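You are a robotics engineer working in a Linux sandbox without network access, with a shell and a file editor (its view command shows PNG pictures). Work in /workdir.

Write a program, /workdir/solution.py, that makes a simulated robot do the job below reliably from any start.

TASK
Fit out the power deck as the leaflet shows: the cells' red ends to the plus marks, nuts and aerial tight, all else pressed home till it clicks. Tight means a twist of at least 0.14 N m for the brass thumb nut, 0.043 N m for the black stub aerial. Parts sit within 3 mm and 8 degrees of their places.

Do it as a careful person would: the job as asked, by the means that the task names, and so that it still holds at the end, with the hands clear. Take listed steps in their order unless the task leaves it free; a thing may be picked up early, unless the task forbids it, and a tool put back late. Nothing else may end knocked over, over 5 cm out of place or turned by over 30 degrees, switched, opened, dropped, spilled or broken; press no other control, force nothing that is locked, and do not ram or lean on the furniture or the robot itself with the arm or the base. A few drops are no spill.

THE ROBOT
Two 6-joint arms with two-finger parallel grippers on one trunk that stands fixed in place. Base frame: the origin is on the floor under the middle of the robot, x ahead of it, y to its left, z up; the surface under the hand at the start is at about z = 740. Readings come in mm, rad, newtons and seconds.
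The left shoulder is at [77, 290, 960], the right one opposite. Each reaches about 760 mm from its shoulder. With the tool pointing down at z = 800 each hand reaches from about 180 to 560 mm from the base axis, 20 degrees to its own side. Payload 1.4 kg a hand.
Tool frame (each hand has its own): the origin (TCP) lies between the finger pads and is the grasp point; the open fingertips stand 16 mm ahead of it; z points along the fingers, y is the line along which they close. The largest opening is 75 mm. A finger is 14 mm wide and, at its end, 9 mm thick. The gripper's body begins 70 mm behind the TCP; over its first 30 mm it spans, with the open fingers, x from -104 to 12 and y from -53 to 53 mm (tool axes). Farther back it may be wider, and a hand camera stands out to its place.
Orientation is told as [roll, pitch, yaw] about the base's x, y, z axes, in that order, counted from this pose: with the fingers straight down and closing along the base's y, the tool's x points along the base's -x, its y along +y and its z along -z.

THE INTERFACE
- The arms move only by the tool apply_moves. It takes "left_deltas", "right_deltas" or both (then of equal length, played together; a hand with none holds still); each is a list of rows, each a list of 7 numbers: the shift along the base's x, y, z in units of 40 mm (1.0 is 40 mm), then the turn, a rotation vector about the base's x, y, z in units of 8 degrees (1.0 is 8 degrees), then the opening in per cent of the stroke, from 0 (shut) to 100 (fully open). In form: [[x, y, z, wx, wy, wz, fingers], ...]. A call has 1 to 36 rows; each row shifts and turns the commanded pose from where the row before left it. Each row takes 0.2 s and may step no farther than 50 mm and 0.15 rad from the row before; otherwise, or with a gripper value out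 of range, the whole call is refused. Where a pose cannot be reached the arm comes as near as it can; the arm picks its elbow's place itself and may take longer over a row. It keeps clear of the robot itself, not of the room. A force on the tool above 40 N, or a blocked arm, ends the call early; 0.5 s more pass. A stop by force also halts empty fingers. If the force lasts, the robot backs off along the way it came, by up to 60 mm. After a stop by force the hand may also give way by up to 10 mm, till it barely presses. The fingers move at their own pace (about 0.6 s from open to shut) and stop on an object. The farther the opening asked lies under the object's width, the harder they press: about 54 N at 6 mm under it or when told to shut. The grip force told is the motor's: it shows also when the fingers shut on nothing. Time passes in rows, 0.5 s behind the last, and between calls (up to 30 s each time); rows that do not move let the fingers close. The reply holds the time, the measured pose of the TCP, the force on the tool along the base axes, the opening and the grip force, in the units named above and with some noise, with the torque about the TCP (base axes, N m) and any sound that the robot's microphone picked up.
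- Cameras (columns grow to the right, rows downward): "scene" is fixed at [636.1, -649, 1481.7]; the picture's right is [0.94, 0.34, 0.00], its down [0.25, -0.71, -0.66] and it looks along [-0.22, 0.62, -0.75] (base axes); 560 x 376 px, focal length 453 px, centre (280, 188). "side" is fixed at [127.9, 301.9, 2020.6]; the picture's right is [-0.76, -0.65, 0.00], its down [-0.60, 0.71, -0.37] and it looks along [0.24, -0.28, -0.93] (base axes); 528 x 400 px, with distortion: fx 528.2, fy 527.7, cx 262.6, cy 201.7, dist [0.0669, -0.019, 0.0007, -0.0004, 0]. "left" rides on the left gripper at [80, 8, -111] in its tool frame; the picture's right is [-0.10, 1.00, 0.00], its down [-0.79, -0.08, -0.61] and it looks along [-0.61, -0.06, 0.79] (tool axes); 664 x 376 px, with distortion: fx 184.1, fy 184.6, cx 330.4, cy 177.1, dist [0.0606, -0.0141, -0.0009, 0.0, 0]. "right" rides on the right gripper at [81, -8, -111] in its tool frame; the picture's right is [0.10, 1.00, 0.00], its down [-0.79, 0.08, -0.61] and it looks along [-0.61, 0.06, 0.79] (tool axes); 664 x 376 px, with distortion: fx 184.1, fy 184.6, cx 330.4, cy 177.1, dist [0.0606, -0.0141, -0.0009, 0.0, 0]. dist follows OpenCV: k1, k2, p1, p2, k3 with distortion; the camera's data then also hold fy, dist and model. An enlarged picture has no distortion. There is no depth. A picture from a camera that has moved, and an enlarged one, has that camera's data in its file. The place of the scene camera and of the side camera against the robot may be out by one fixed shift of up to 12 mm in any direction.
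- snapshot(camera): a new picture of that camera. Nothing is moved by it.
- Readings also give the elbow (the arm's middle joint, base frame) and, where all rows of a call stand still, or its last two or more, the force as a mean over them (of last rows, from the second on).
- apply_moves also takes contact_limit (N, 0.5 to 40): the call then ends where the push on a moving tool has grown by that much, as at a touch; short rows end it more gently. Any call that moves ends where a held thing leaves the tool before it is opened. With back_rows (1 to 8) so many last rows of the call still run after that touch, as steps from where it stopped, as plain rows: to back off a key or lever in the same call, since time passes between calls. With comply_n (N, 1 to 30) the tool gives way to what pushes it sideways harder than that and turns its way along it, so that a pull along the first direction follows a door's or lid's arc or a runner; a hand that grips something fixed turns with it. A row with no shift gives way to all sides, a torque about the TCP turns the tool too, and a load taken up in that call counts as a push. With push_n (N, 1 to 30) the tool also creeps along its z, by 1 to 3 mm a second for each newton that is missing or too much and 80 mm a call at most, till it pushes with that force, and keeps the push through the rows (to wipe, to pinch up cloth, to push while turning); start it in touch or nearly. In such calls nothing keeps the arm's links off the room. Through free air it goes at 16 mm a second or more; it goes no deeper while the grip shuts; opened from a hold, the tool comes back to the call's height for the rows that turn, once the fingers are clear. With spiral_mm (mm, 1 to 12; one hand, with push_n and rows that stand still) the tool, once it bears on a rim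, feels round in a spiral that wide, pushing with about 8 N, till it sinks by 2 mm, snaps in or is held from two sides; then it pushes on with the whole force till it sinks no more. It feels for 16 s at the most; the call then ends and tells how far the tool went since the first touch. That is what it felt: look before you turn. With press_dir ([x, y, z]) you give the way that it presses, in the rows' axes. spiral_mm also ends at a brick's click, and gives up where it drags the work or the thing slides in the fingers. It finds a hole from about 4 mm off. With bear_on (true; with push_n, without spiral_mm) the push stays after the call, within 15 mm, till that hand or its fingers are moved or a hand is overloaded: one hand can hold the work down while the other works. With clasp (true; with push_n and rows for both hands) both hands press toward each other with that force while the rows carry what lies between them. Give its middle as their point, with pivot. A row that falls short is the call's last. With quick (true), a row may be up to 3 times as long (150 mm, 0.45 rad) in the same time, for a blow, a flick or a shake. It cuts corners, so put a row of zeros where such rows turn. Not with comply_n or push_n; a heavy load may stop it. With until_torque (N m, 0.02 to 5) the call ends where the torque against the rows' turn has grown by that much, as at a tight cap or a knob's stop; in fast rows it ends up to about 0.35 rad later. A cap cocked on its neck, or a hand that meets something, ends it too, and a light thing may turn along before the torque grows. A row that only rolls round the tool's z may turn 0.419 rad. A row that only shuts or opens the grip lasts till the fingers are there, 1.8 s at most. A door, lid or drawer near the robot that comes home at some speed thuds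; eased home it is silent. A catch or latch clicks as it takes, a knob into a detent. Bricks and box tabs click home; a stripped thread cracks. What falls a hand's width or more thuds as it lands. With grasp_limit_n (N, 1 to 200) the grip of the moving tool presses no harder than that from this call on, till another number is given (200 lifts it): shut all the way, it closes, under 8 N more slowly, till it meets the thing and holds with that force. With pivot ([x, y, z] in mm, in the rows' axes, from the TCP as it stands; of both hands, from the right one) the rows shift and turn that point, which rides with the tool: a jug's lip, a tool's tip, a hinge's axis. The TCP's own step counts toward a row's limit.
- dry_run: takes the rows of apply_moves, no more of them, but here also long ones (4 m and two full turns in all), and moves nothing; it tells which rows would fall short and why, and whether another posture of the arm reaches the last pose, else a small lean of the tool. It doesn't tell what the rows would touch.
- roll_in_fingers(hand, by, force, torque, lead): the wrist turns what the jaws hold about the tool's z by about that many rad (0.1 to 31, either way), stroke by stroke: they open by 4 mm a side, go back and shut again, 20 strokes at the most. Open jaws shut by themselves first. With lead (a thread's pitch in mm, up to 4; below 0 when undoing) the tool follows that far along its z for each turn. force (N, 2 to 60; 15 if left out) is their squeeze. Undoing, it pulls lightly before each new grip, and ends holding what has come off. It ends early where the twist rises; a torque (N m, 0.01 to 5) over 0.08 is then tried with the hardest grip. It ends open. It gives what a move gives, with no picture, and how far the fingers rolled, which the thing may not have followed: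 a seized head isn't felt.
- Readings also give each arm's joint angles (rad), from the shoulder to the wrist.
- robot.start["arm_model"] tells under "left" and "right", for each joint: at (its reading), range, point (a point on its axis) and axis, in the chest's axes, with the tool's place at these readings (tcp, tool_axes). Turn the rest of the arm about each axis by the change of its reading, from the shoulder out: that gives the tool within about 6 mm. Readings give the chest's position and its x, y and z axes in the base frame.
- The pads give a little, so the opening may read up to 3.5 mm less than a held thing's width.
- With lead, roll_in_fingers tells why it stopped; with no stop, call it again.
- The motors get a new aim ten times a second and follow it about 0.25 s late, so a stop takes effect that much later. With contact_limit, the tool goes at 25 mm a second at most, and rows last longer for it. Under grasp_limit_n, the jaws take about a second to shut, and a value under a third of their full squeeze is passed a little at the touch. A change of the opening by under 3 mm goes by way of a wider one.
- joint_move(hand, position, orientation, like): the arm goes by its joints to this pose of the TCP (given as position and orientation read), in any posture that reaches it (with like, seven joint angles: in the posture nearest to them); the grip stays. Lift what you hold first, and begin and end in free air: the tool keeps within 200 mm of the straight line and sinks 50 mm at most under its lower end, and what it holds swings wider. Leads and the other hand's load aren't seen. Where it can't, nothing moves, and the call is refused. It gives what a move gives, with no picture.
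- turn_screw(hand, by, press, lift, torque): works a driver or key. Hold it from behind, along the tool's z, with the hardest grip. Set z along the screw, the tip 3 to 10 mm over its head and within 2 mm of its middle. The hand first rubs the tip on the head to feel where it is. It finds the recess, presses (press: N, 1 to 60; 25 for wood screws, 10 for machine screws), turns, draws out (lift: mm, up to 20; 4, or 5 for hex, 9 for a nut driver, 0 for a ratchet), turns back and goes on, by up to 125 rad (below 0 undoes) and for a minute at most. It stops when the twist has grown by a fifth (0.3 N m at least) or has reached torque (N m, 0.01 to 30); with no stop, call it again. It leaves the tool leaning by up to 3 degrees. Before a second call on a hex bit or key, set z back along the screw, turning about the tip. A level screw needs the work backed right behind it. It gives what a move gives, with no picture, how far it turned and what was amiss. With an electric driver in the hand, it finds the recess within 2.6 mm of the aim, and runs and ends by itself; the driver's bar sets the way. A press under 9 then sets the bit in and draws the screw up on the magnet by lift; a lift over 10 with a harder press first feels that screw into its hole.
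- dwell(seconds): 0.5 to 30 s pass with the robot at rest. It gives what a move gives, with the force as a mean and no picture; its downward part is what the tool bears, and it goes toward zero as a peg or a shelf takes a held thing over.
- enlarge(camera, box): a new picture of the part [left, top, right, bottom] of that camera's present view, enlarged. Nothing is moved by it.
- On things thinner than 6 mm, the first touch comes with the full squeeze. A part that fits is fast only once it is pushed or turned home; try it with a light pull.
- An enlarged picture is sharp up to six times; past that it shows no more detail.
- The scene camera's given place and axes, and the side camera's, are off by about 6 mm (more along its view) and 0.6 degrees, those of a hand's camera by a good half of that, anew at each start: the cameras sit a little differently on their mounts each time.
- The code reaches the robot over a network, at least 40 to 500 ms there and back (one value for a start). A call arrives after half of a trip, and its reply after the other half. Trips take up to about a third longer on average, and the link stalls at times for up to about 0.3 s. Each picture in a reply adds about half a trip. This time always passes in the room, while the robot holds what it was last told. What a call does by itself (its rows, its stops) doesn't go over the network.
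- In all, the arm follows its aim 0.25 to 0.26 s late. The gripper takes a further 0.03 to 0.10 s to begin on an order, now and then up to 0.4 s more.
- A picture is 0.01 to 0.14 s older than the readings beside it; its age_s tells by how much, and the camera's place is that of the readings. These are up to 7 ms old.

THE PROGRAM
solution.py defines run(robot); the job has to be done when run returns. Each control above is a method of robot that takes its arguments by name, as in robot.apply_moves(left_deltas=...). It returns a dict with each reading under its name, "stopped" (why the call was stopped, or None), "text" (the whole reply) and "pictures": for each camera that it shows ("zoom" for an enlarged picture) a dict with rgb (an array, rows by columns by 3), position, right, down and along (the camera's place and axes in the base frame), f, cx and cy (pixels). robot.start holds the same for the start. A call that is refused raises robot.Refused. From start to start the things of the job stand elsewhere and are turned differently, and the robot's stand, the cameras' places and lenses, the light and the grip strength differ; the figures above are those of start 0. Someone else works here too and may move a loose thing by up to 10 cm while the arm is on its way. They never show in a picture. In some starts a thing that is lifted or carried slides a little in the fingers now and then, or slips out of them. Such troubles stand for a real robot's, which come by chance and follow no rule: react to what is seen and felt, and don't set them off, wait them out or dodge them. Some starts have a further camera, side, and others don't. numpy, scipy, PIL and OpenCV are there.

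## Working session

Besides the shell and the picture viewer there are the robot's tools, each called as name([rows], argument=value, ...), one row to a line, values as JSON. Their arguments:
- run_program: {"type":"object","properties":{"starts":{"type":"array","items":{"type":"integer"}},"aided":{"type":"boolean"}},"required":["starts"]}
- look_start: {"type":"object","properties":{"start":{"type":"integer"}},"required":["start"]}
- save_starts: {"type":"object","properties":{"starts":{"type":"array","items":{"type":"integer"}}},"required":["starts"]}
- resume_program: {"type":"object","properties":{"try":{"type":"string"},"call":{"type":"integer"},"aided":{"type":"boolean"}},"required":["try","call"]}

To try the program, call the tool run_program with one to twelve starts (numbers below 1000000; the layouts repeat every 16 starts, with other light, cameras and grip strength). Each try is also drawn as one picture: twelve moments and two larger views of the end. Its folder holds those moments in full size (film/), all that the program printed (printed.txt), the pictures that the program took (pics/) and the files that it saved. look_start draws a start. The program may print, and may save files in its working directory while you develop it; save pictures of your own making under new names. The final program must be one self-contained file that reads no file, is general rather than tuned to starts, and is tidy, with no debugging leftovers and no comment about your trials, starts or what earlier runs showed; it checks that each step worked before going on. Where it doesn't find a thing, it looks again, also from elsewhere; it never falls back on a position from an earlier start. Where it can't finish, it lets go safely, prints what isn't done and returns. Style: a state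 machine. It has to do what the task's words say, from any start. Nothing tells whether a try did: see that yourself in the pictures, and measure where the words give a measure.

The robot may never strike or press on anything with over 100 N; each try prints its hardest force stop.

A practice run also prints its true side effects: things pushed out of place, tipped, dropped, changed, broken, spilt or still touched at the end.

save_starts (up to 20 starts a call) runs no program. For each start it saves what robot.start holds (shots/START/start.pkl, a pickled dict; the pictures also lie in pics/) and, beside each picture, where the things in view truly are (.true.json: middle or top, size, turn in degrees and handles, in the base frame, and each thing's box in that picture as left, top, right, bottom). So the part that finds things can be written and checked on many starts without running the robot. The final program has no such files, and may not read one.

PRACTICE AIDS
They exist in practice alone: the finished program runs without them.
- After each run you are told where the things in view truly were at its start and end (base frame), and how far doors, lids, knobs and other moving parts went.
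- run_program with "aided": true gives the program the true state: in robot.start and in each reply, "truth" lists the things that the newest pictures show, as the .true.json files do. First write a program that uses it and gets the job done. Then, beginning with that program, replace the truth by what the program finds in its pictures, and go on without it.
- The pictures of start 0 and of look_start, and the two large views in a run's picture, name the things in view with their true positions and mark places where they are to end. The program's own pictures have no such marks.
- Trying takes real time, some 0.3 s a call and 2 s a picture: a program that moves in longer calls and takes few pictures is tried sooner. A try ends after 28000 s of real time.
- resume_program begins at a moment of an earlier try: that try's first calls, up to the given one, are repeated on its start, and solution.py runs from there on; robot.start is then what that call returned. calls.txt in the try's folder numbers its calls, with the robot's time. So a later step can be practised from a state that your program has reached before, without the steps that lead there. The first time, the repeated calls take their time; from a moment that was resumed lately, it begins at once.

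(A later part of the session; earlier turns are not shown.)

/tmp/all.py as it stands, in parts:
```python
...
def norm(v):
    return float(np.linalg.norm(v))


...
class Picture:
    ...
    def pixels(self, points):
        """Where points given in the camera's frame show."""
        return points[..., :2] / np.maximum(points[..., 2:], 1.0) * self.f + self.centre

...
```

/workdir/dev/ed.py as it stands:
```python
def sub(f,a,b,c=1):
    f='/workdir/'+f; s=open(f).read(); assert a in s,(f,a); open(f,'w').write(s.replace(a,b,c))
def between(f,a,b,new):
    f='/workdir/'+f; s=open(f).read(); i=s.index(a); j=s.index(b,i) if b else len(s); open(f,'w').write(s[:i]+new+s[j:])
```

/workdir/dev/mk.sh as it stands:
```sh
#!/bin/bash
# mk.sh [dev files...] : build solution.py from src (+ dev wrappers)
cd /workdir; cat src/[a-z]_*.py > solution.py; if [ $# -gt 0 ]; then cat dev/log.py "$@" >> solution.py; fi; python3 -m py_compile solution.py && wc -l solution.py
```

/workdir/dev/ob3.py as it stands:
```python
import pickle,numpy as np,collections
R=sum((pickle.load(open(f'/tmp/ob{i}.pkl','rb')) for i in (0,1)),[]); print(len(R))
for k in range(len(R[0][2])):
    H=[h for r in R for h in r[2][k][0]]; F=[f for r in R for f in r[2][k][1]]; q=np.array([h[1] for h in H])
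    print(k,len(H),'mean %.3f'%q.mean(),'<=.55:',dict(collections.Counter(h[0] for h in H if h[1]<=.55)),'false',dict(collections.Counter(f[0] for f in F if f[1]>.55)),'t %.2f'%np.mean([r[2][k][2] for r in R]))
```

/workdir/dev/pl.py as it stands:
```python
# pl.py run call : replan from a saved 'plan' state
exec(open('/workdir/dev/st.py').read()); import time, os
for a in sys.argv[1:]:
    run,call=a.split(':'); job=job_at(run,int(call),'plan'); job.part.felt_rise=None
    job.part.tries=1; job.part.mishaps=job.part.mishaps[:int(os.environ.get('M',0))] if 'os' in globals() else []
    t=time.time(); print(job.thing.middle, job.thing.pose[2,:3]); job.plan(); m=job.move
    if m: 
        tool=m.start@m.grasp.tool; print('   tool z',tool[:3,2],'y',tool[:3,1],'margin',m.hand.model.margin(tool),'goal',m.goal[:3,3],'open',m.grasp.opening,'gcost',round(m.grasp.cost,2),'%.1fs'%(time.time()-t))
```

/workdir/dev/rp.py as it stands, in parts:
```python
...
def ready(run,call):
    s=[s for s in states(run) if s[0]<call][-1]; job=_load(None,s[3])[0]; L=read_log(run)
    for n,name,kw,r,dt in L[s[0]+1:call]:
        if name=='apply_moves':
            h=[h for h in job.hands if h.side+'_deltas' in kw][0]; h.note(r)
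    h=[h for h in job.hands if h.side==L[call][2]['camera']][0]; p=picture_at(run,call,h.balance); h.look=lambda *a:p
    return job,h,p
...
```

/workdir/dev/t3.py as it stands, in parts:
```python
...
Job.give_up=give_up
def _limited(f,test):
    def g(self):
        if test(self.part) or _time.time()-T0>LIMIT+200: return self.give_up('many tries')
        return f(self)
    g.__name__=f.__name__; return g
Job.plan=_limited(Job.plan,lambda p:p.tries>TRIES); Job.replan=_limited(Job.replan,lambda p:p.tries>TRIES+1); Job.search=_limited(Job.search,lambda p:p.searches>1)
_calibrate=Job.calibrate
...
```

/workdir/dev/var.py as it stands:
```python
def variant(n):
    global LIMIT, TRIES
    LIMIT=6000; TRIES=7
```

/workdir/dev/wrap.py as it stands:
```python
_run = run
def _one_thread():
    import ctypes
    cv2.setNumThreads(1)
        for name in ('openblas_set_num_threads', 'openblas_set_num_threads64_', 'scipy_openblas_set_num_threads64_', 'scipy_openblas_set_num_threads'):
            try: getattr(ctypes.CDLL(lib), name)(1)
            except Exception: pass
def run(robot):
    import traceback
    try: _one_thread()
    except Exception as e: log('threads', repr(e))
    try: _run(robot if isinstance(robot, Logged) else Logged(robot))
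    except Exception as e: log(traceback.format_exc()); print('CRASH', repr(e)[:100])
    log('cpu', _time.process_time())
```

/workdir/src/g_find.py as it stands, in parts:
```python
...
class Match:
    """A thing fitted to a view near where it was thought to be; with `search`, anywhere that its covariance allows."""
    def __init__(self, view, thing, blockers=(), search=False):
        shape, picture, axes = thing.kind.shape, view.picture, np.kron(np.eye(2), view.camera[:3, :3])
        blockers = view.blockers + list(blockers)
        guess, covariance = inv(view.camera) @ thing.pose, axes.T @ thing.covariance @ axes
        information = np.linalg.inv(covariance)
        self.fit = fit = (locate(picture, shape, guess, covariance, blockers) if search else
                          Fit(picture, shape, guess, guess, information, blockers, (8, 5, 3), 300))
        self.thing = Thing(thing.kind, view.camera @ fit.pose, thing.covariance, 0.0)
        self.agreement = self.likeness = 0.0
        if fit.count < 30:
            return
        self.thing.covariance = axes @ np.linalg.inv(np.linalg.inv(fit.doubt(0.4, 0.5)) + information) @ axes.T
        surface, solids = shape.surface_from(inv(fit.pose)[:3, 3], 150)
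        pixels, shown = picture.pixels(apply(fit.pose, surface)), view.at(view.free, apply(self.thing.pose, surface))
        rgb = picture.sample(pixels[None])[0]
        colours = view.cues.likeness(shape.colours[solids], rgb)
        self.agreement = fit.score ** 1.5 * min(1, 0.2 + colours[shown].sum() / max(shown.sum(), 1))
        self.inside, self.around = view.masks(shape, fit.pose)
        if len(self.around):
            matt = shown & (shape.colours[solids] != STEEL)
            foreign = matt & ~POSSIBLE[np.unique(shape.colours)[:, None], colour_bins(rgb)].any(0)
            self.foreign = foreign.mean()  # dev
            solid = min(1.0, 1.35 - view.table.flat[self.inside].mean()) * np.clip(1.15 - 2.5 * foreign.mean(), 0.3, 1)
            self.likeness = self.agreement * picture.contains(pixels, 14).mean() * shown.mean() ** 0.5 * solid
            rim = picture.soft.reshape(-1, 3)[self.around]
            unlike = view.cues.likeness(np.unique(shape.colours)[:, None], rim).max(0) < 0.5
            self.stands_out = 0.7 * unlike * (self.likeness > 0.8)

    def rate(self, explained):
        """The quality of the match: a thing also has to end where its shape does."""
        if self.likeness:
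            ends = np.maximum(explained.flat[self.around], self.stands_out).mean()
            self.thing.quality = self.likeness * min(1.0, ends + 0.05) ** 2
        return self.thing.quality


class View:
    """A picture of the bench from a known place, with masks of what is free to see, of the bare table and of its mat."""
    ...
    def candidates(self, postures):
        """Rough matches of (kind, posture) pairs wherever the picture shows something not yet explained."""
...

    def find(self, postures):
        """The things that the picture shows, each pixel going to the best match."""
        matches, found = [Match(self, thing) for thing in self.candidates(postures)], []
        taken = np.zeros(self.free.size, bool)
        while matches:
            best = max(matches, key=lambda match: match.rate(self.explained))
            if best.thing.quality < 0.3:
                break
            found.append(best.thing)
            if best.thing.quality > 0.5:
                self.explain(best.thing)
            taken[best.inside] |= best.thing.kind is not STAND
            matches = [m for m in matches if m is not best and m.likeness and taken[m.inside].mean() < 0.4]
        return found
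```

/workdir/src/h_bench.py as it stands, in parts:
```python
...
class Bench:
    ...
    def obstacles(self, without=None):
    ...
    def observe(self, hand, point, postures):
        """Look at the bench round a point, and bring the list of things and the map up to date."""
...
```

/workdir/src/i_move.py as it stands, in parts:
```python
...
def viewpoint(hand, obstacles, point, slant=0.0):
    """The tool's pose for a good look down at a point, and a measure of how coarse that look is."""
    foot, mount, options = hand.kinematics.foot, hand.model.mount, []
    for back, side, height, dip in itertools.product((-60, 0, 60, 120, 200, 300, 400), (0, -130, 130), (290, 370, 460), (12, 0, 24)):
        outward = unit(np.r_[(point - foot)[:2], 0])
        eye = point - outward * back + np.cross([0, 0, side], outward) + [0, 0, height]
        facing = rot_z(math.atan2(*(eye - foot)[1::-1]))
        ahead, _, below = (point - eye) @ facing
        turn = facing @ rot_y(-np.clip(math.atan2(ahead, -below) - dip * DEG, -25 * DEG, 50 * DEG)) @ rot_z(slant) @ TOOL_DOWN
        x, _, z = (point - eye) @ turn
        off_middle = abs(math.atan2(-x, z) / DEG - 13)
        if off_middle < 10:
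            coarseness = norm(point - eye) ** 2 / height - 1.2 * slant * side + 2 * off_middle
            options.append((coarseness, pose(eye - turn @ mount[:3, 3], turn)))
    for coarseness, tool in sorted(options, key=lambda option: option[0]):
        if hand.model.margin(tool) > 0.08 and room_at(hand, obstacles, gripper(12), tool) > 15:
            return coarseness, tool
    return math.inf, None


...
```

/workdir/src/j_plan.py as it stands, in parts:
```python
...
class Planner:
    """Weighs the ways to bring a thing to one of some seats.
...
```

```bash
cd /workdir; cat > /tmp/e8.py <<'EOF'
exec(open('/workdir/dev/ed.py').read())
between('src/g_find.py','''    def find(self, postures):''','''            found.append(best.thing)''','''    def refined(self, candidate):
        """The match of a candidate; a middling one may have settled an edge off, and is searched for again."""
        match = Match(self, candidate)
        if match.likeness < 0.4 or match.rate(self.explained) > 0.8:
            return match
        return max(match, Match(self, candidate, search=True), key=lambda match: match.rate(self.explained))

    def find(self, postures):
        """The things that the picture shows. Of near equals, the match that explains more edges gets the pixels."""
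        matches, found = [self.refined(candidate) for candidate in self.candidates(postures)], []
        taken = np.zeros(self.free.size, bool)
        while matches:
            top = max(matches, key=lambda match: match.rate(self.explained)).thing
            if top.quality <= 0.3:
                break
            rivals = [match for match in matches if match.thing.quality > max(0.3, 0.6 * top.quality)
                      and norm(match.thing.middle - top.middle) < 0.6 * min(match.thing.kind.radius, top.kind.radius)]
            best = max(rivals, key=lambda match: match.thing.quality * max(1, match.fit.support))
''')
sub('src/g_find.py','''            self.foreign = foreign.mean()  # dev
''','')
sub('dev/t3.py','''def _limited''','''def _limited''')
sub('dev/var.py','TRIES=7','TRIES=9')
sub('dev/t3.py','p.searches>1','p.searches>2')
EOF
python3 /tmp/e8.py; OPENBLAS_NUM_THREADS=1 python3 - <<'EOF'
exec(open('/workdir/dev/rp.py').read().split("if __name__")[0])
for run,call in (('021_start119',569),('021_start113',529)):
    job,h,p=ready(run,call); job.bench.observe(h,job.focus,job.postures); print(job.bench.mat.sum())
    print([viewpoint(h,job.bench.obstacles(),np.array([x,y,745.]),s)[0] for x,y in ((230,0),(650,0),(450,-300),(700,250)) for s in (0,.6) for h in job.hands])
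EOF
dev/mk.sh dev/x_run.py dev/t3.py dev/var.py dev/wrap.py
```

```text
observe left [-154.98  -70.03    1.56] [('driver', 0.88)]
2408
[304.4137931034482, 304.4137931034482, 308.5134397560469, 459.4434777995539, 602.3448275862069, 602.3448275862069, 606.4444742388056, 606.4444742388056, 602.3448275862069, 304.4137931034482, 606.4444742388056, 308.51343975604686, 602.3448275862069, 859.6083616737992, 606.4444742388056, 847.8237845836333]
observe right [216.04 -27.42   1.76] [('red fuse', 0.94), ('relay', 0.93), ('driver', 0.81)]
1825
[304.4137931034482, 304.4137931034482, 308.5134397560469, 459.44348032693887, 602.3448275862069, 602.3448275862069, 606.4444742388056, 606.4444742388056, 804.4324324324326, 304.4137931034482, 606.4444742388056, 308.5134397560469, 602.3448275862069, 843.7241379310345, 606.4444742388056, 847.8237845836333]
2867 solution.py
```

```bash
cd /workdir; python3 - <<'EOF'
exec(open('/workdir/dev/ed.py').read())
sub('src/i_move.py','''    for back, side, height, dip in itertools.product((-60, 0, 60, 120, 200, 300, 400), (0, -130, 130), (290, 370, 460), (12, 0, 24)):
''','''    backs = -60, 0, 60, 120, 200, 250, 300, 400
    for back, side, height, dip in itertools.product(backs, (0, -130, 130), (290, 370, 460), (12, 0, 24)):
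''')
EOF
dev/mk.sh dev/x_run.py dev/t3.py dev/var.py dev/wrap.py; rm -rf runs/020_*
```

```text
2868 solution.py
```

run_program(starts=[128,129,130,132,133,134,135,137,138,140,141,142], aided=true)

```text
start 128: the program ran to its end; ended at 2892 s after 1241 calls; force stops 0; side effects: none; picture: runs/023_start128/film.png
truly, at the start (base frame, mm): green main board middle [574.0, 109.0, 755.0], turned -115.0 degrees; brass thumb nut middle [280.0, 40.0, 749.0], turned 147.0 degrees; brass thumb nut middle [630.0, -28.0, 749.0], turned -55.0 degrees; teal round cell middle [340.0, 194.0, 749.0], turned -130.0 degrees; teal round cell middle [302.0, 99.0, 749.0], turned 29.0 degrees; orange cell clamp middle [425.0, -345.0, 745.0], turned -14.0 degrees; finned motor driver middle [478.0, -135.0, 750.0], turned 5.0 degrees; finned motor driver middle [474.0, -82.0, 750.0], turned 122.0 degrees; green charger module middle [400.0, -246.0, 748.0], turned -98.0 degrees; red fuse middle [289.0, -14.0, 743.0], turned 155.0 degrees; blue fuse middle [360.0, -195.0, 745.0], turned 90.0 degrees; black relay middle [551.0, -357.0, 752.0], turned -170.0 degrees; grey radio receiver middle [454.0, 120.0, 750.0], turned 119.0 degrees; black stub aerial middle [625.0, -290.0, 771.0], turned 174.0 degrees; yellow arming link middle [283.0, -142.0, 756.0], turned -74.0 degrees; black mudguard middle [325.0, -455.0, 750.0], turned -88.0 degrees
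truly, at the end (base frame, mm): green main board middle [399.0, -106.0, 762.0], turned -90.0 degrees; brass thumb nut middle [380.0, -54.0, 768.0], turned 140.0 degrees; brass thumb nut middle [380.0, -158.0, 768.0], turned -93.0 degrees; teal round cell middle [397.0, 6.0, 763.0], turned -90.0 degrees; teal round cell middle [188.0, 106.0, 55.0], turned 149.0 degrees; orange cell clamp middle [380.0, 28.0, 778.0], turned -90.0 degrees; finned motor driver middle [413.0, -92.0, 769.0], turned 90.0 degrees; finned motor driver middle [414.0, -62.0, 769.0], turned 90.0 degrees; green charger module middle [413.0, -133.0, 767.0], turned -90.0 degrees; red fuse middle [383.0, -80.0, 768.0], turned -90.0 degrees; blue fuse middle [383.0, -102.0, 769.0], turned -91.0 degrees; black relay middle [382.0, -128.0, 772.0], turned -90.0 degrees; grey radio receiver middle [347.0, -90.0, 760.0], turned -92.0 degrees; black stub aerial middle [347.0, -99.0, 795.0], turned -121.0 degrees; yellow arming link middle [347.0, -134.0, 766.0], turned 89.0 degrees; black mudguard middle [325.0, -455.0, 750.0], turned -88.0 degrees
truly, parts that move: pickup rear right wheel turns from 0 (shut) to 360 (open) degrees: 0 at the start, 0 to 0 on the way, 0 at the end
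skip: many tries
END None 0

start 129: the program ran to its end; ended at 1683 s after 878 calls; force stops 0; side effects: none; picture: runs/023_start129/film.png
truly, at the start (base frame, mm): green main board middle [544.0, 176.0, 755.0], turned -102.0 degrees; brass thumb nut middle [454.0, 242.0, 749.0], turned 72.0 degrees; brass thumb nut middle [465.0, 160.0, 749.0], turned -178.0 degrees; teal round cell middle [500.0, -106.0, 749.0], turned -164.0 degrees; teal round cell middle [569.0, 36.0, 757.0], turned -97.0 degrees; orange cell clamp middle [467.0, -219.0, 745.0], turned -65.0 degrees; finned motor driver middle [353.0, -177.0, 750.0], turned 135.0 degrees; finned motor driver middle [306.0, -110.0, 750.0], turned 84.0 degrees; green charger module middle [519.0, -278.0, 748.0], turned -169.0 degrees; red fuse middle [276.0, -68.0, 743.0], turned 78.0 degrees; blue fuse middle [555.0, -230.0, 743.0], turned 15.0 degrees; black relay middle [286.0, 23.0, 752.0], turned 64.0 degrees; grey radio receiver middle [284.0, 132.0, 750.0], turned 62.0 degrees; black stub aerial middle [596.0, -137.0, 771.0], turned 145.0 degrees; yellow arming link middle [586.0, -91.0, 756.0], turned 125.0 degrees; pickup rear right wheel middle [352.0, -494.0, 766.0], turned to 0.0 degrees (shut 0.0, open 360.0)
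truly, at the end (base frame, mm): green main board middle [399.0, -7.0, 762.0], turned -90.0 degrees; brass thumb nut middle [380.0, 46.0, 768.0], turned 68.0 degrees; brass thumb nut middle [380.0, -58.0, 768.0], turned 149.0 degrees; teal round cell middle [363.0, 106.0, 762.0], turned -90.0 degrees; teal round cell middle [397.0, 105.0, 763.0], turned -89.0 degrees; orange cell clamp middle [380.0, 128.0, 778.0], turned -90.0 degrees; finned motor driver middle [413.0, 7.0, 769.0], turned 90.0 degrees; finned motor driver middle [413.0, 37.0, 769.0], turned 90.0 degrees; green charger module middle [413.0, -33.0, 767.0], turned -90.0 degrees; red fuse middle [383.0, 19.0, 768.0], turned 89.0 degrees; blue fuse middle [383.0, -3.0, 768.0], turned 90.0 degrees; black relay middle [382.0, -29.0, 772.0], turned 90.0 degrees; grey radio receiver middle [347.0, 10.0, 760.0], turned -92.0 degrees; black stub aerial middle [347.0, 1.0, 795.0], turned 111.0 degrees; yellow arming link middle [347.0, -34.0, 766.0], turned 90.0 degrees; pickup rear right wheel middle [352.0, -494.0, 766.0], turned to 0.0 degrees (shut 0.0, open 360.0)
truly, parts that move: pickup rear right wheel turns from 0 (shut) to 360 (open) degrees: 0 at the start, 0 to 0 on the way, 0 at the end
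END None 0

start 130: the program ran to its end; ended at 3054 s after 896 calls; force stops 0; side effects: none; picture: runs/023_start130/film.png
truly, at the start (base frame, mm): green main board middle [553.0, 234.0, 755.0], turned -94.0 degrees; brass thumb nut middle [289.0, 199.0, 749.0], turned -152.0 degrees; brass thumb nut middle [412.0, 217.0, 749.0], turned 126.0 degrees; teal round cell middle [487.0, -123.0, 749.0], turned -58.0 degrees; teal round cell middle [486.0, 178.0, 749.0], turned -102.0 degrees; orange cell clamp middle [697.0, -243.0, 745.0], turned 129.0 degrees; finned motor driver middle [264.0, -29.0, 750.0], turned -113.0 degrees; finned motor driver middle [471.0, 43.0, 750.0], turned -75.0 degrees; green charger module middle [282.0, -96.0, 748.0], turned 91.0 degrees; red fuse middle [345.0, 269.0, 743.0], turned -82.0 degrees; blue fuse middle [391.0, -113.0, 743.0], turned -26.0 degrees; black relay middle [283.0, 34.0, 752.0], turned 180.0 degrees; grey radio receiver middle [396.0, 274.0, 750.0], turned 104.0 degrees; black stub aerial middle [591.0, -83.0, 771.0], turned 148.0 degrees; yellow arming link middle [389.0, -209.0, 756.0], turned -55.0 degrees; black mudguard middle [325.0, -355.0, 750.0], turned -88.0 degrees
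truly, at the end (base frame, mm): green main board middle [478.0, 13.0, 774.0], turned -48.0 degrees; brass thumb nut middle [401.0, 29.0, 764.0], turned 113.0 degrees; brass thumb nut middle [429.0, 38.0, 781.0], turned -164.0 degrees; teal round cell middle [390.0, 105.0, 774.0], turned -78.0 degrees; teal round cell middle [448.0, 130.0, 758.0], turned -132.0 degrees; orange cell clamp middle [697.0, -243.0, 745.0], turned 129.0 degrees; finned motor driver middle [264.0, -29.0, 750.0], turned -113.0 degrees; finned motor driver middle [488.0, 81.0, 750.0], turned -32.0 degrees; green charger module middle [282.0, -96.0, 748.0], turned 91.0 degrees; red fuse middle [345.0, 269.0, 743.0], turned -82.0 degrees; blue fuse middle [391.0, -113.0, 743.0], turned -26.0 degrees; black relay middle [283.0, 34.0, 752.0], turned 180.0 degrees; grey radio receiver middle [396.0, 274.0, 750.0], turned 104.0 degrees; black stub aerial middle [591.0, -83.0, 771.0], turned 148.0 degrees; yellow arming link middle [389.0, -209.0, 756.0], turned -55.0 degrees; pickup rear right wheel middle [352.0, -494.0, 766.0], turned to 0.0 degrees (shut 0.0, open 360.0)
truly, parts that move: pickup rear right wheel turns from 0 (shut) to 360 (open) degrees: 0 at the start, 0 to 0 on the way, 0 at the end; pickup rear left wheel turns from 0 (shut) to 360 (open) degrees: 0 at the start, 0 to 0 on the way, 0 at the end
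skip: many tries
skip: many tries
skip: many tries
END None 0

start 132: the program ran to its end; ended at 2514 s after 1127 calls; force stops 0; side effects: none; picture: runs/023_start132/film.png
truly, at the start (base frame, mm): green main board middle [484.0, 146.0, 755.0], turned -95.0 degrees; brass thumb nut middle [310.0, 152.0, 749.0], turned -113.0 degrees; brass thumb nut middle [397.0, 208.0, 749.0], turned -12.0 degrees; teal round cell middle [564.0, -22.0, 749.0], turned 90.0 degrees; teal round cell middle [577.0, 214.0, 749.0], turned 121.0 degrees; orange cell clamp middle [430.0, -310.0, 745.0], turned -82.0 degrees; finned motor driver middle [218.0, -23.0, 750.0], turned -17.0 degrees; finned motor driver middle [467.0, -209.0, 750.0], turned -37.0 degrees; green charger module middle [388.0, -194.0, 748.0], turned -147.0 degrees; red fuse middle [422.0, -44.0, 743.0], turned -12.0 degrees; blue fuse middle [590.0, -301.0, 743.0], turned -144.0 degrees; black relay middle [245.0, -204.0, 752.0], turned -175.0 degrees; grey radio receiver middle [420.0, 94.0, 750.0], turned 91.0 degrees; black stub aerial middle [589.0, -186.0, 771.0], turned 164.0 degrees; yellow arming link middle [430.0, -107.0, 756.0], turned 41.0 degrees; black mudguard middle [275.0, -405.0, 750.0], turned -88.0 degrees
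truly, at the end (base frame, mm): green main board middle [349.0, -56.0, 762.0], turned -90.0 degrees; brass thumb nut middle [330.0, -4.0, 768.0], turned -127.0 degrees; brass thumb nut middle [330.0, -108.0, 768.0], turned -77.0 degrees; teal round cell middle [313.0, 56.0, 762.0], turned -90.0 degrees; teal round cell middle [347.0, 56.0, 762.0], turned -90.0 degrees; orange cell clamp middle [330.0, 78.0, 778.0], turned -90.0 degrees; finned motor driver middle [364.0, -12.0, 769.0], turned -91.0 degrees; finned motor driver middle [364.0, -42.0, 769.0], turned -90.0 degrees; green charger module middle [363.0, -83.0, 767.0], turned -90.0 degrees; red fuse middle [334.0, -30.0, 769.0], turned 89.0 degrees; blue fuse middle [333.0, -52.0, 769.0], turned -89.0 degrees; black relay middle [332.0, -82.0, 775.0], turned -90.0 degrees; grey radio receiver middle [297.0, -40.0, 760.0], turned -92.0 degrees; black stub aerial middle [297.0, -49.0, 795.0], turned -169.0 degrees; yellow arming link middle [297.0, -84.0, 766.0], turned 89.0 degrees; black mudguard middle [275.0, -405.0, 750.0], turned -88.0 degrees
skip: many tries
END None 0

start 133: the program ran to its end; ended at 2759 s after 1325 calls; force stops 0; side effects: none; picture: runs/023_start133/film.png
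truly, at the start (base frame, mm): green main board middle [591.0, 189.0, 755.0], turned -103.0 degrees; brass thumb nut middle [394.0, 212.0, 749.0], turned -27.0 degrees; brass thumb nut middle [645.0, 38.0, 749.0], turned -102.0 degrees; teal round cell middle [474.0, -123.0, 749.0], turned -96.0 degrees; teal round cell middle [290.0, 59.0, 749.0], turned -76.0 degrees; orange cell clamp middle [404.0, -213.0, 745.0], turned 166.0 degrees; finned motor driver middle [466.0, -26.0, 750.0], turned 167.0 degrees; finned motor driver middle [610.0, -224.0, 750.0], turned -137.0 degrees; green charger module middle [316.0, -124.0, 748.0], turned -4.0 degrees; red fuse middle [544.0, -259.0, 743.0], turned -61.0 degrees; blue fuse middle [496.0, 145.0, 743.0], turned -130.0 degrees; black relay middle [289.0, 123.0, 752.0], turned 117.0 degrees; grey radio receiver middle [346.0, 273.0, 750.0], turned 32.0 degrees; black stub aerial middle [561.0, -152.0, 771.0], turned 161.0 degrees; yellow arming link middle [652.0, -56.0, 756.0], turned -117.0 degrees; pickup rear right wheel middle [352.0, -494.0, 766.0], turned to 0.0 degrees (shut 0.0, open 360.0)
truly, at the end (base frame, mm): green main board middle [399.0, -6.0, 762.0], turned -91.0 degrees; brass thumb nut middle [380.0, 46.0, 768.0], turned -66.0 degrees; brass thumb nut middle [380.0, -58.0, 768.0], turned -158.0 degrees; teal round cell middle [397.0, 106.0, 762.0], turned -90.0 degrees; teal round cell middle [363.0, 106.0, 763.0], turned -91.0 degrees; orange cell clamp middle [380.0, 128.0, 778.0], turned 90.0 degrees; finned motor driver middle [466.0, -26.0, 750.0], turned 167.0 degrees; finned motor driver middle [490.0, -85.0, 750.0], turned 179.0 degrees; green charger module middle [412.0, -33.0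, 767.0], turned -91.0 degrees; red fuse middle [383.0, 20.0, 769.0], turned 89.0 degrees; blue fuse middle [383.0, -2.0, 768.0], turned 89.0 degrees; black relay middle [391.0, -27.0, 774.0], turned 86.0 degrees; grey radio receiver middle [347.0, 10.0, 760.0], turned -92.0 degrees; black stub aerial middle [347.0, 1.0, 795.0], turned 58.0 degrees; yellow arming link middle [347.0, -34.0, 766.0], turned -91.0 degrees; pickup rear right wheel middle [352.0, -494.0, 766.0], turned to 0.0 degrees (shut 0.0, open 360.0)
truly, parts that move: pickup rear right wheel turns from 0 (shut) to 360 (open) degrees: 0 at the start, 0 to 0 on the way, 0 at the end
skip: many tries
skip: many tries
END None 0

start 134: the program ran to its end; ended at 2678 s after 1184 calls; force stops 0; side effects: pd strap is still touched; picture: runs/023_start134/film.png
truly, at the start (base frame, mm): green main board middle [494.0, 68.0, 755.0], turned -87.0 degrees; brass thumb nut middle [265.0, 121.0, 749.0], turned 46.0 degrees; brass thumb nut middle [419.0, 95.0, 749.0], turned -55.0 degrees; teal round cell middle [232.0, 45.0, 749.0], turned 72.0 degrees; teal round cell middle [301.0, 55.0, 749.0], turned 55.0 degrees; orange cell clamp middle [520.0, -382.0, 745.0], turned -114.0 degrees; finned motor driver middle [281.0, -433.0, 750.0], turned -177.0 degrees; finned motor driver middle [416.0, -118.0, 750.0], turned -148.0 degrees; green charger module middle [496.0, -271.0, 748.0], turned -25.0 degrees; red fuse middle [593.0, -170.0, 743.0], turned -29.0 degrees; blue fuse middle [237.0, -94.0, 743.0], turned -137.0 degrees; black relay middle [223.0, -228.0, 752.0], turned 78.0 degrees; grey radio receiver middle [371.0, 88.0, 750.0], turned 110.0 degrees; black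 stub aerial middle [505.0, -324.0, 771.0], turned 143.0 degrees; yellow arming link middle [431.0, -239.0, 756.0], turned -174.0 degrees; cream power deck middle [330.0, -110.0, 761.0], turned -90.0 degrees
truly, at the end (base frame, mm): green main board middle [358.0, -35.0, 775.0], turned -73.0 degrees; brass thumb nut middle [354.0, -90.0, 786.0], turned -61.0 degrees; brass thumb nut middle [325.0, 10.0, 776.0], turned 22.0 degrees; teal round cell middle [324.0, 71.0, 763.0], turned -74.0 degrees; teal round cell middle [292.0, 62.0, 764.0], turned -72.0 degrees; orange cell clamp middle [239.0, 448.0, 982.0], turned -59.0 degrees; finned motor driver middle [367.0, -17.0, 780.0], turned 107.0 degrees; finned motor driver middle [358.0, 12.0, 777.0], turned -73.0 degrees; green charger module middle [379.0, -56.0, 782.0], turned -73.0 degrees; red fuse middle [445.0, -304.0, 743.0], turned 97.0 degrees; blue fuse middle [339.0, -24.0, 776.0], turned -70.0 degrees; black relay middle [223.0, -228.0, 752.0], turned 78.0 degrees; grey radio receiver middle [369.0, 120.0, 750.0], turned 70.0 degrees; black stub aerial middle [505.0, -324.0, 771.0], turned 143.0 degrees; yellow arming link middle [431.0, -239.0, 756.0], turned -174.0 degrees; black mudguard middle [275.0, -505.0, 750.0], turned -88.0 degrees
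truly, parts that move: pickup rear right wheel turns from 0 (shut) to 360 (open) degrees: 0 at the start, 0 to 0 on the way, 0 at the end
skip: many tries
END None 0

start 135: the program ran to its end; ended at 2775 s after 1294 calls; force stops 0; side effects: none; picture: runs/023_start135/film.png
truly, at the start (base frame, mm): green main board middle [529.0, 237.0, 755.0], turned -88.0 degrees; brass thumb nut middle [614.0, 165.0, 749.0], turned -110.0 degrees; brass thumb nut middle [276.0, -68.0, 749.0], turned 169.0 degrees; teal round cell middle [408.0, 273.0, 749.0], turned -172.0 degrees; teal round cell middle [472.0, 5.0, 749.0], turned -125.0 degrees; orange cell clamp middle [466.0, -152.0, 745.0], turned -105.0 degrees; finned motor driver middle [309.0, 194.0, 750.0], turned -125.0 degrees; finned motor driver middle [494.0, 142.0, 750.0], turned 48.0 degrees; green charger module middle [610.0, 110.0, 748.0], turned 63.0 degrees; red fuse middle [509.0, -268.0, 743.0], turned 58.0 degrees; blue fuse middle [619.0, -281.0, 743.0], turned -4.0 degrees; black relay middle [599.0, -55.0, 752.0], turned -11.0 degrees; grey radio receiver middle [365.0, 225.0, 750.0], turned 18.0 degrees; black stub aerial middle [551.0, -116.0, 771.0], turned -156.0 degrees; yellow arming link middle [262.0, 78.0, 756.0], turned -175.0 degrees; black mudguard middle [325.0, -355.0, 750.0], turned -88.0 degrees
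truly, at the end (base frame, mm): green main board middle [399.0, -6.0, 762.0], turned -90.0 degrees; brass thumb nut middle [380.0, -59.0, 768.0], turned 6.0 degrees; brass thumb nut middle [380.0, 45.0, 768.0], turned 120.0 degrees; teal round cell middle [363.0, 106.0, 763.0], turned -90.0 degrees; teal round cell middle [397.0, 105.0, 762.0], turned -90.0 degrees; orange cell clamp middle [380.0, 127.0, 778.0], turned -90.0 degrees; finned motor driver middle [413.0, 8.0, 769.0], turned -90.0 degrees; finned motor driver middle [413.0, 38.0, 769.0], turned 89.0 degrees; green charger module middle [412.0, -33.0, 767.0], turned -90.0 degrees; red fuse middle [383.0, 20.0, 768.0], turned 89.0 degrees; blue fuse middle [383.0, -2.0, 768.0], turned -90.0 degrees; black relay middle [376.0, -36.0, 776.0], turned 110.0 degrees; grey radio receiver middle [347.0, 10.0, 760.0], turned -92.0 degrees; black stub aerial middle [347.0, 1.0, 795.0], turned -27.0 degrees; yellow arming link middle [347.0, -34.0, 766.0], turned -91.0 degrees; pickup rear right wheel middle [352.0, -494.0, 766.0], turned to 0.0 degrees (shut 0.0, open 360.0)
truly, parts that move: pickup rear right wheel turns from 0 (shut) to 360 (open) degrees: 0 at the start, 0 to 0 on the way, 0 at the end; pickup rear left wheel turns from 0 (shut) to 360 (open) degrees: 0 at the start, 0 to 0 on the way, 0 at the end
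END None 0

start 137: the program ran to its end; ended at 2653 s after 1111 calls; force stops 0; side effects: none; picture: runs/023_start137/film.png
truly, at the start (base frame, mm): green main board middle [597.0, 48.0, 755.0], turned -100.0 degrees; brass thumb nut middle [474.0, -140.0, 749.0], turned 84.0 degrees; brass thumb nut middle [289.0, -116.0, 749.0], turned 176.0 degrees; teal round cell middle [613.0, -240.0, 749.0], turned 163.0 degrees; teal round cell middle [497.0, -263.0, 749.0], turned -166.0 degrees; orange cell clamp middle [618.0, -380.0, 745.0], turned 175.0 degrees; finned motor driver middle [350.0, -331.0, 750.0], turned -83.0 degrees; finned motor driver middle [286.0, -220.0, 750.0], turned -59.0 degrees; green charger module middle [635.0, -169.0, 748.0], turned 24.0 degrees; red fuse middle [525.0, -426.0, 743.0], turned 139.0 degrees; blue fuse middle [369.0, 105.0, 743.0], turned 83.0 degrees; black relay middle [468.0, -191.0, 752.0], turned -33.0 degrees; grey radio receiver middle [457.0, 124.0, 750.0], turned -69.0 degrees; black stub aerial middle [531.0, -319.0, 771.0], turned 156.0 degrees; yellow arming link middle [275.0, -293.0, 756.0], turned 107.0 degrees; cream power deck middle [380.0, -110.0, 761.0], turned -90.0 degrees
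truly, at the end (base frame, mm): green main board middle [399.0, -161.0, 768.0], turned -90.0 degrees; brass thumb nut middle [380.0, -109.0, 772.0], turned 72.0 degrees; brass thumb nut middle [379.0, -213.0, 776.0], turned -162.0 degrees; teal round cell middle [363.0, -49.0, 764.0], turned -90.0 degrees; teal round cell middle [397.0, -49.0, 764.0], turned -90.0 degrees; orange cell clamp middle [380.0, -26.0, 778.0], turned 90.0 degrees; finned motor driver middle [444.0, -295.0, 750.0], turned -82.0 degrees; finned motor driver middle [414.0, -117.0, 773.0], turned -91.0 degrees; green charger module middle [413.0, -188.0, 774.0], turned -90.0 degrees; red fuse middle [384.0, -135.0, 773.0], turned 90.0 degrees; blue fuse middle [383.0, -157.0, 774.0], turned 89.0 degrees; black relay middle [382.0, -186.0, 781.0], turned -88.0 degrees; grey radio receiver middle [347.0, -145.0, 765.0], turned -92.0 degrees; black stub aerial middle [346.0, -152.0, 801.0], turned 125.0 degrees; yellow arming link middle [347.0, -189.0, 772.0], turned -91.0 degrees; black mudguard middle [325.0, -505.0, 750.0], turned -88.0 degrees
skip: many tries
END None 0

start 138: the program ran to its end; ended at 2216 s after 1019 calls; force stops 0; side effects: none; picture: runs/023_start138/film.png
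truly, at the start (base frame, mm): green main board middle [576.0, 51.0, 755.0], turned -91.0 degrees; brass thumb nut middle [210.0, -40.0, 749.0], turned -157.0 degrees; brass thumb nut middle [219.0, 200.0, 749.0], turned -18.0 degrees; teal round cell middle [454.0, -204.0, 749.0], turned 135.0 degrees; teal round cell middle [327.0, 201.0, 749.0], turned -3.0 degrees; orange cell clamp middle [576.0, -78.0, 745.0], turned -166.0 degrees; finned motor driver middle [380.0, -183.0, 750.0], turned -165.0 degrees; finned motor driver middle [422.0, -112.0, 750.0], turned -1.0 degrees; green charger module middle [249.0, -277.0, 748.0], turned -177.0 degrees; red fuse middle [284.0, -223.0, 743.0], turned 129.0 degrees; blue fuse middle [474.0, -283.0, 743.0], turned 83.0 degrees; black relay middle [428.0, -333.0, 752.0], turned 106.0 degrees; grey radio receiver middle [246.0, 129.0, 750.0], turned 2.0 degrees; black stub aerial middle [531.0, -104.0, 771.0], turned -170.0 degrees; yellow arming link middle [610.0, -315.0, 756.0], turned 177.0 degrees; cream power deck middle [330.0, -10.0, 761.0], turned -90.0 degrees
truly, at the end (base frame, mm): 
skip: many tries
skip: many tries
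END None 0

start 140: the program ran to its end; ended at 2392 s after 1121 calls; force stops 1, the hardest at 42 N; side effects: none; picture: runs/023_start140/film.png
truly, at the start (base frame, mm): green main board middle [346.0, 536.0, 755.0], turned -35.0 degrees; brass thumb nut middle [227.0, 423.0, 749.0], turned -40.0 degrees; brass thumb nut middle [362.0, 421.0, 749.0], turned 17.0 degrees; teal round cell middle [679.0, 172.0, 749.0], turned 157.0 degrees; teal round cell middle [518.0, 431.0, 749.0], turned -62.0 degrees; orange cell clamp middle [521.0, 243.0, 745.0], turned -6.0 degrees; finned motor driver middle [509.0, 104.0, 750.0], turned 30.0 degrees; finned motor driver middle [431.0, 110.0, 750.0], turned 2.0 degrees; green charger module middle [397.0, 65.0, 748.0], turned -108.0 degrees; red fuse middle [221.0, 364.0, 743.0], turned 121.0 degrees; blue fuse middle [480.0, 408.0, 743.0], turned 31.0 degrees; black relay middle [658.0, 301.0, 752.0], turned -48.0 degrees; grey radio receiver middle [234.0, 227.0, 750.0], turned 47.0 degrees; black stub aerial middle [577.0, 378.0, 771.0], turned -140.0 degrees; yellow arming link middle [609.0, 126.0, 756.0], turned -21.0 degrees; cream power deck middle [346.0, 262.0, 761.0], turned -45.0 degrees
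truly, at the end (base frame, mm): green main board middle [392.0, 243.0, 762.0], turned -45.0 degrees; brass thumb nut middle [415.0, 192.0, 768.0], turned -75.0 degrees; brass thumb nut middle [342.0, 266.0, 768.0], turned -102.0 degrees; teal round cell middle [312.0, 320.0, 762.0], turned -45.0 degrees; teal round cell middle [288.0, 296.0, 762.0], turned -45.0 degrees; orange cell clamp middle [284.0, 324.0, 778.0], turned -45.0 degrees; finned motor driver middle [260.0, 475.0, 748.0], turned -61.0 degrees; finned motor driver middle [371.0, 284.0, 769.0], turned 135.0 degrees; green charger module middle [421.0, 234.0, 767.0], turned -45.0 degrees; red fuse middle [363.0, 250.0, 768.0], turned 135.0 degrees; blue fuse middle [378.0, 234.0, 769.0], turned 135.0 degrees; black relay middle [396.0, 215.0, 772.0], turned 135.0 degrees; grey radio receiver middle [344.0, 217.0, 761.0], turned -46.0 degrees; black stub aerial middle [350.0, 211.0, 796.0], turned -74.0 degrees; yellow arming link middle [375.0, 186.0, 766.0], turned -45.0 degrees; board rest middle [346.0, 536.0, 745.0], turned -35.0 degrees
skip: many tries
END None 0

start 141: the program ran to its end; ended at 1985 s after 1029 calls; force stops 0; side effects: none; picture: runs/023_start141/film.png
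truly, at the start (base frame, mm): green main board middle [556.0, 197.0, 755.0], turned -90.0 degrees; brass thumb nut middle [462.0, 45.0, 749.0], turned -105.0 degrees; brass thumb nut middle [459.0, 277.0, 749.0], turned -142.0 degrees; teal round cell middle [603.0, -107.0, 749.0], turned 82.0 degrees; teal round cell middle [485.0, -133.0, 749.0], turned -102.0 degrees; orange cell clamp middle [527.0, -217.0, 745.0], turned -88.0 degrees; finned motor driver middle [406.0, -268.0, 750.0], turned 26.0 degrees; finned motor driver middle [320.0, -243.0, 750.0], turned 149.0 degrees; green charger module middle [369.0, -139.0, 748.0], turned 9.0 degrees; red fuse middle [354.0, 289.0, 743.0], turned -163.0 degrees; blue fuse middle [584.0, 306.0, 743.0], turned 152.0 degrees; black relay middle [399.0, -204.0, 752.0], turned -167.0 degrees; grey radio receiver middle [450.0, 196.0, 750.0], turned -61.0 degrees; black stub aerial middle [521.0, -70.0, 771.0], turned 144.0 degrees; yellow arming link middle [280.0, -45.0, 756.0], turned -126.0 degrees; cream power deck middle [380.0, 40.0, 761.0], turned -90.0 degrees
truly, at the end (base frame, mm): green main board middle [400.0, -6.0, 762.0], turned -90.0 degrees; brass thumb nut middle [380.0, 46.0, 768.0], turned 126.0 degrees; brass thumb nut middle [380.0, -58.0, 768.0], turned 161.0 degrees; teal round cell middle [398.0, 106.0, 762.0], turned -90.0 degrees; teal round cell middle [364.0, 106.0, 762.0], turned -90.0 degrees; orange cell clamp middle [381.0, 128.0, 778.0], turned -90.0 degrees; finned motor driver middle [414.0, 38.0, 769.0], turned 90.0 degrees; finned motor driver middle [414.0, 8.0, 769.0], turned 90.0 degrees; green charger module middle [414.0, -33.0, 767.0], turned -90.0 degrees; red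 fuse middle [384.0, 20.0, 768.0], turned 90.0 degrees; blue fuse middle [384.0, -2.0, 768.0], turned 90.0 degrees; black relay middle [386.0, -19.0, 774.0], turned 1.0 degrees; grey radio receiver middle [347.0, 10.0, 760.0], turned -91.0 degrees; black stub aerial middle [347.0, 1.0, 795.0], turned -98.0 degrees; yellow arming link middle [347.0, -34.0, 766.0], turned -90.0 degrees; pickup rear right wheel middle [352.0, -494.0, 766.0], turned to 0.0 degrees (shut 0.0, open 360.0)
truly, parts that move: pickup rear right wheel turns from 0 (shut) to 360 (open) degrees: 0 at the start, 0 to 0 on the way, 0 at the end
END None 0

start 142: the program ran to its end; ended at 2165 s after 1087 calls; force stops 0; side effects: none; picture: runs/023_start142/film.png
truly, at the start (base frame, mm): green main board middle [527.0, 151.0, 755.0], turned -101.0 degrees; brass thumb nut middle [343.0, 290.0, 749.0], turned -79.0 degrees; brass thumb nut middle [647.0, 239.0, 749.0], turned 72.0 degrees; teal round cell middle [365.0, -216.0, 749.0], turned -142.0 degrees; teal round cell middle [499.0, -58.0, 757.0], turned 74.0 degrees; orange cell clamp middle [583.0, 19.0, 745.0], turned -18.0 degrees; finned motor driver middle [643.0, -13.0, 750.0], turned 105.0 degrees; finned motor driver middle [471.0, -159.0, 750.0], turned -129.0 degrees; green charger module middle [294.0, -82.0, 748.0], turned -48.0 degrees; red fuse middle [590.0, 286.0, 743.0], turned 92.0 degrees; blue fuse middle [358.0, 233.0, 743.0], turned -18.0 degrees; black relay middle [557.0, -110.0, 752.0], turned -85.0 degrees; grey radio receiver middle [302.0, 188.0, 750.0], turned 70.0 degrees; black stub aerial middle [441.0, -256.0, 771.0], turned -175.0 degrees; yellow arming link middle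 [289.0, -231.0, 756.0], turned -153.0 degrees; pickup rear right wheel middle [352.0, -494.0, 766.0], turned to 0.0 degrees (shut 0.0, open 360.0)
truly, at the end (base frame, mm): green main board middle [399.0, -6.0, 762.0], turned -90.0 degrees; brass thumb nut middle [380.0, 46.0, 768.0], turned -68.0 degrees; brass thumb nut middle [380.0, -58.0, 768.0], turned -62.0 degrees; teal round cell middle [363.0, 106.0, 763.0], turned -90.0 degrees; teal round cell middle [397.0, 106.0, 763.0], turned -91.0 degrees; orange cell clamp middle [380.0, 128.0, 778.0], turned -90.0 degrees; finned motor driver middle [425.0, 226.0, 750.0], turned 0.0 degrees; finned motor driver middle [413.0, 8.0, 769.0], turned -90.0 degrees; green charger module middle [413.0, -33.0, 767.0], turned -90.0 degrees; red fuse middle [383.0, 20.0, 770.0], turned 90.0 degrees; blue fuse middle [383.0, -2.0, 768.0], turned 90.0 degrees; black relay middle [382.0, -28.0, 771.0], turned 89.0 degrees; grey radio receiver middle [347.0, 10.0, 761.0], turned -91.0 degrees; black stub aerial middle [347.0, 1.0, 796.0], turned -120.0 degrees; yellow arming link middle [347.0, -34.0, 766.0], turned -90.0 degrees; pickup rear right wheel middle [352.0, -494.0, 766.0], turned to 0.0 degrees (shut 0.0, open 360.0)
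truly, parts that move: pickup rear right wheel turns from 0 (shut) to 360 (open) degrees: 0 at the start, 0 to 0 on the way, 0 at the end
skip: many tries
END None 0
```

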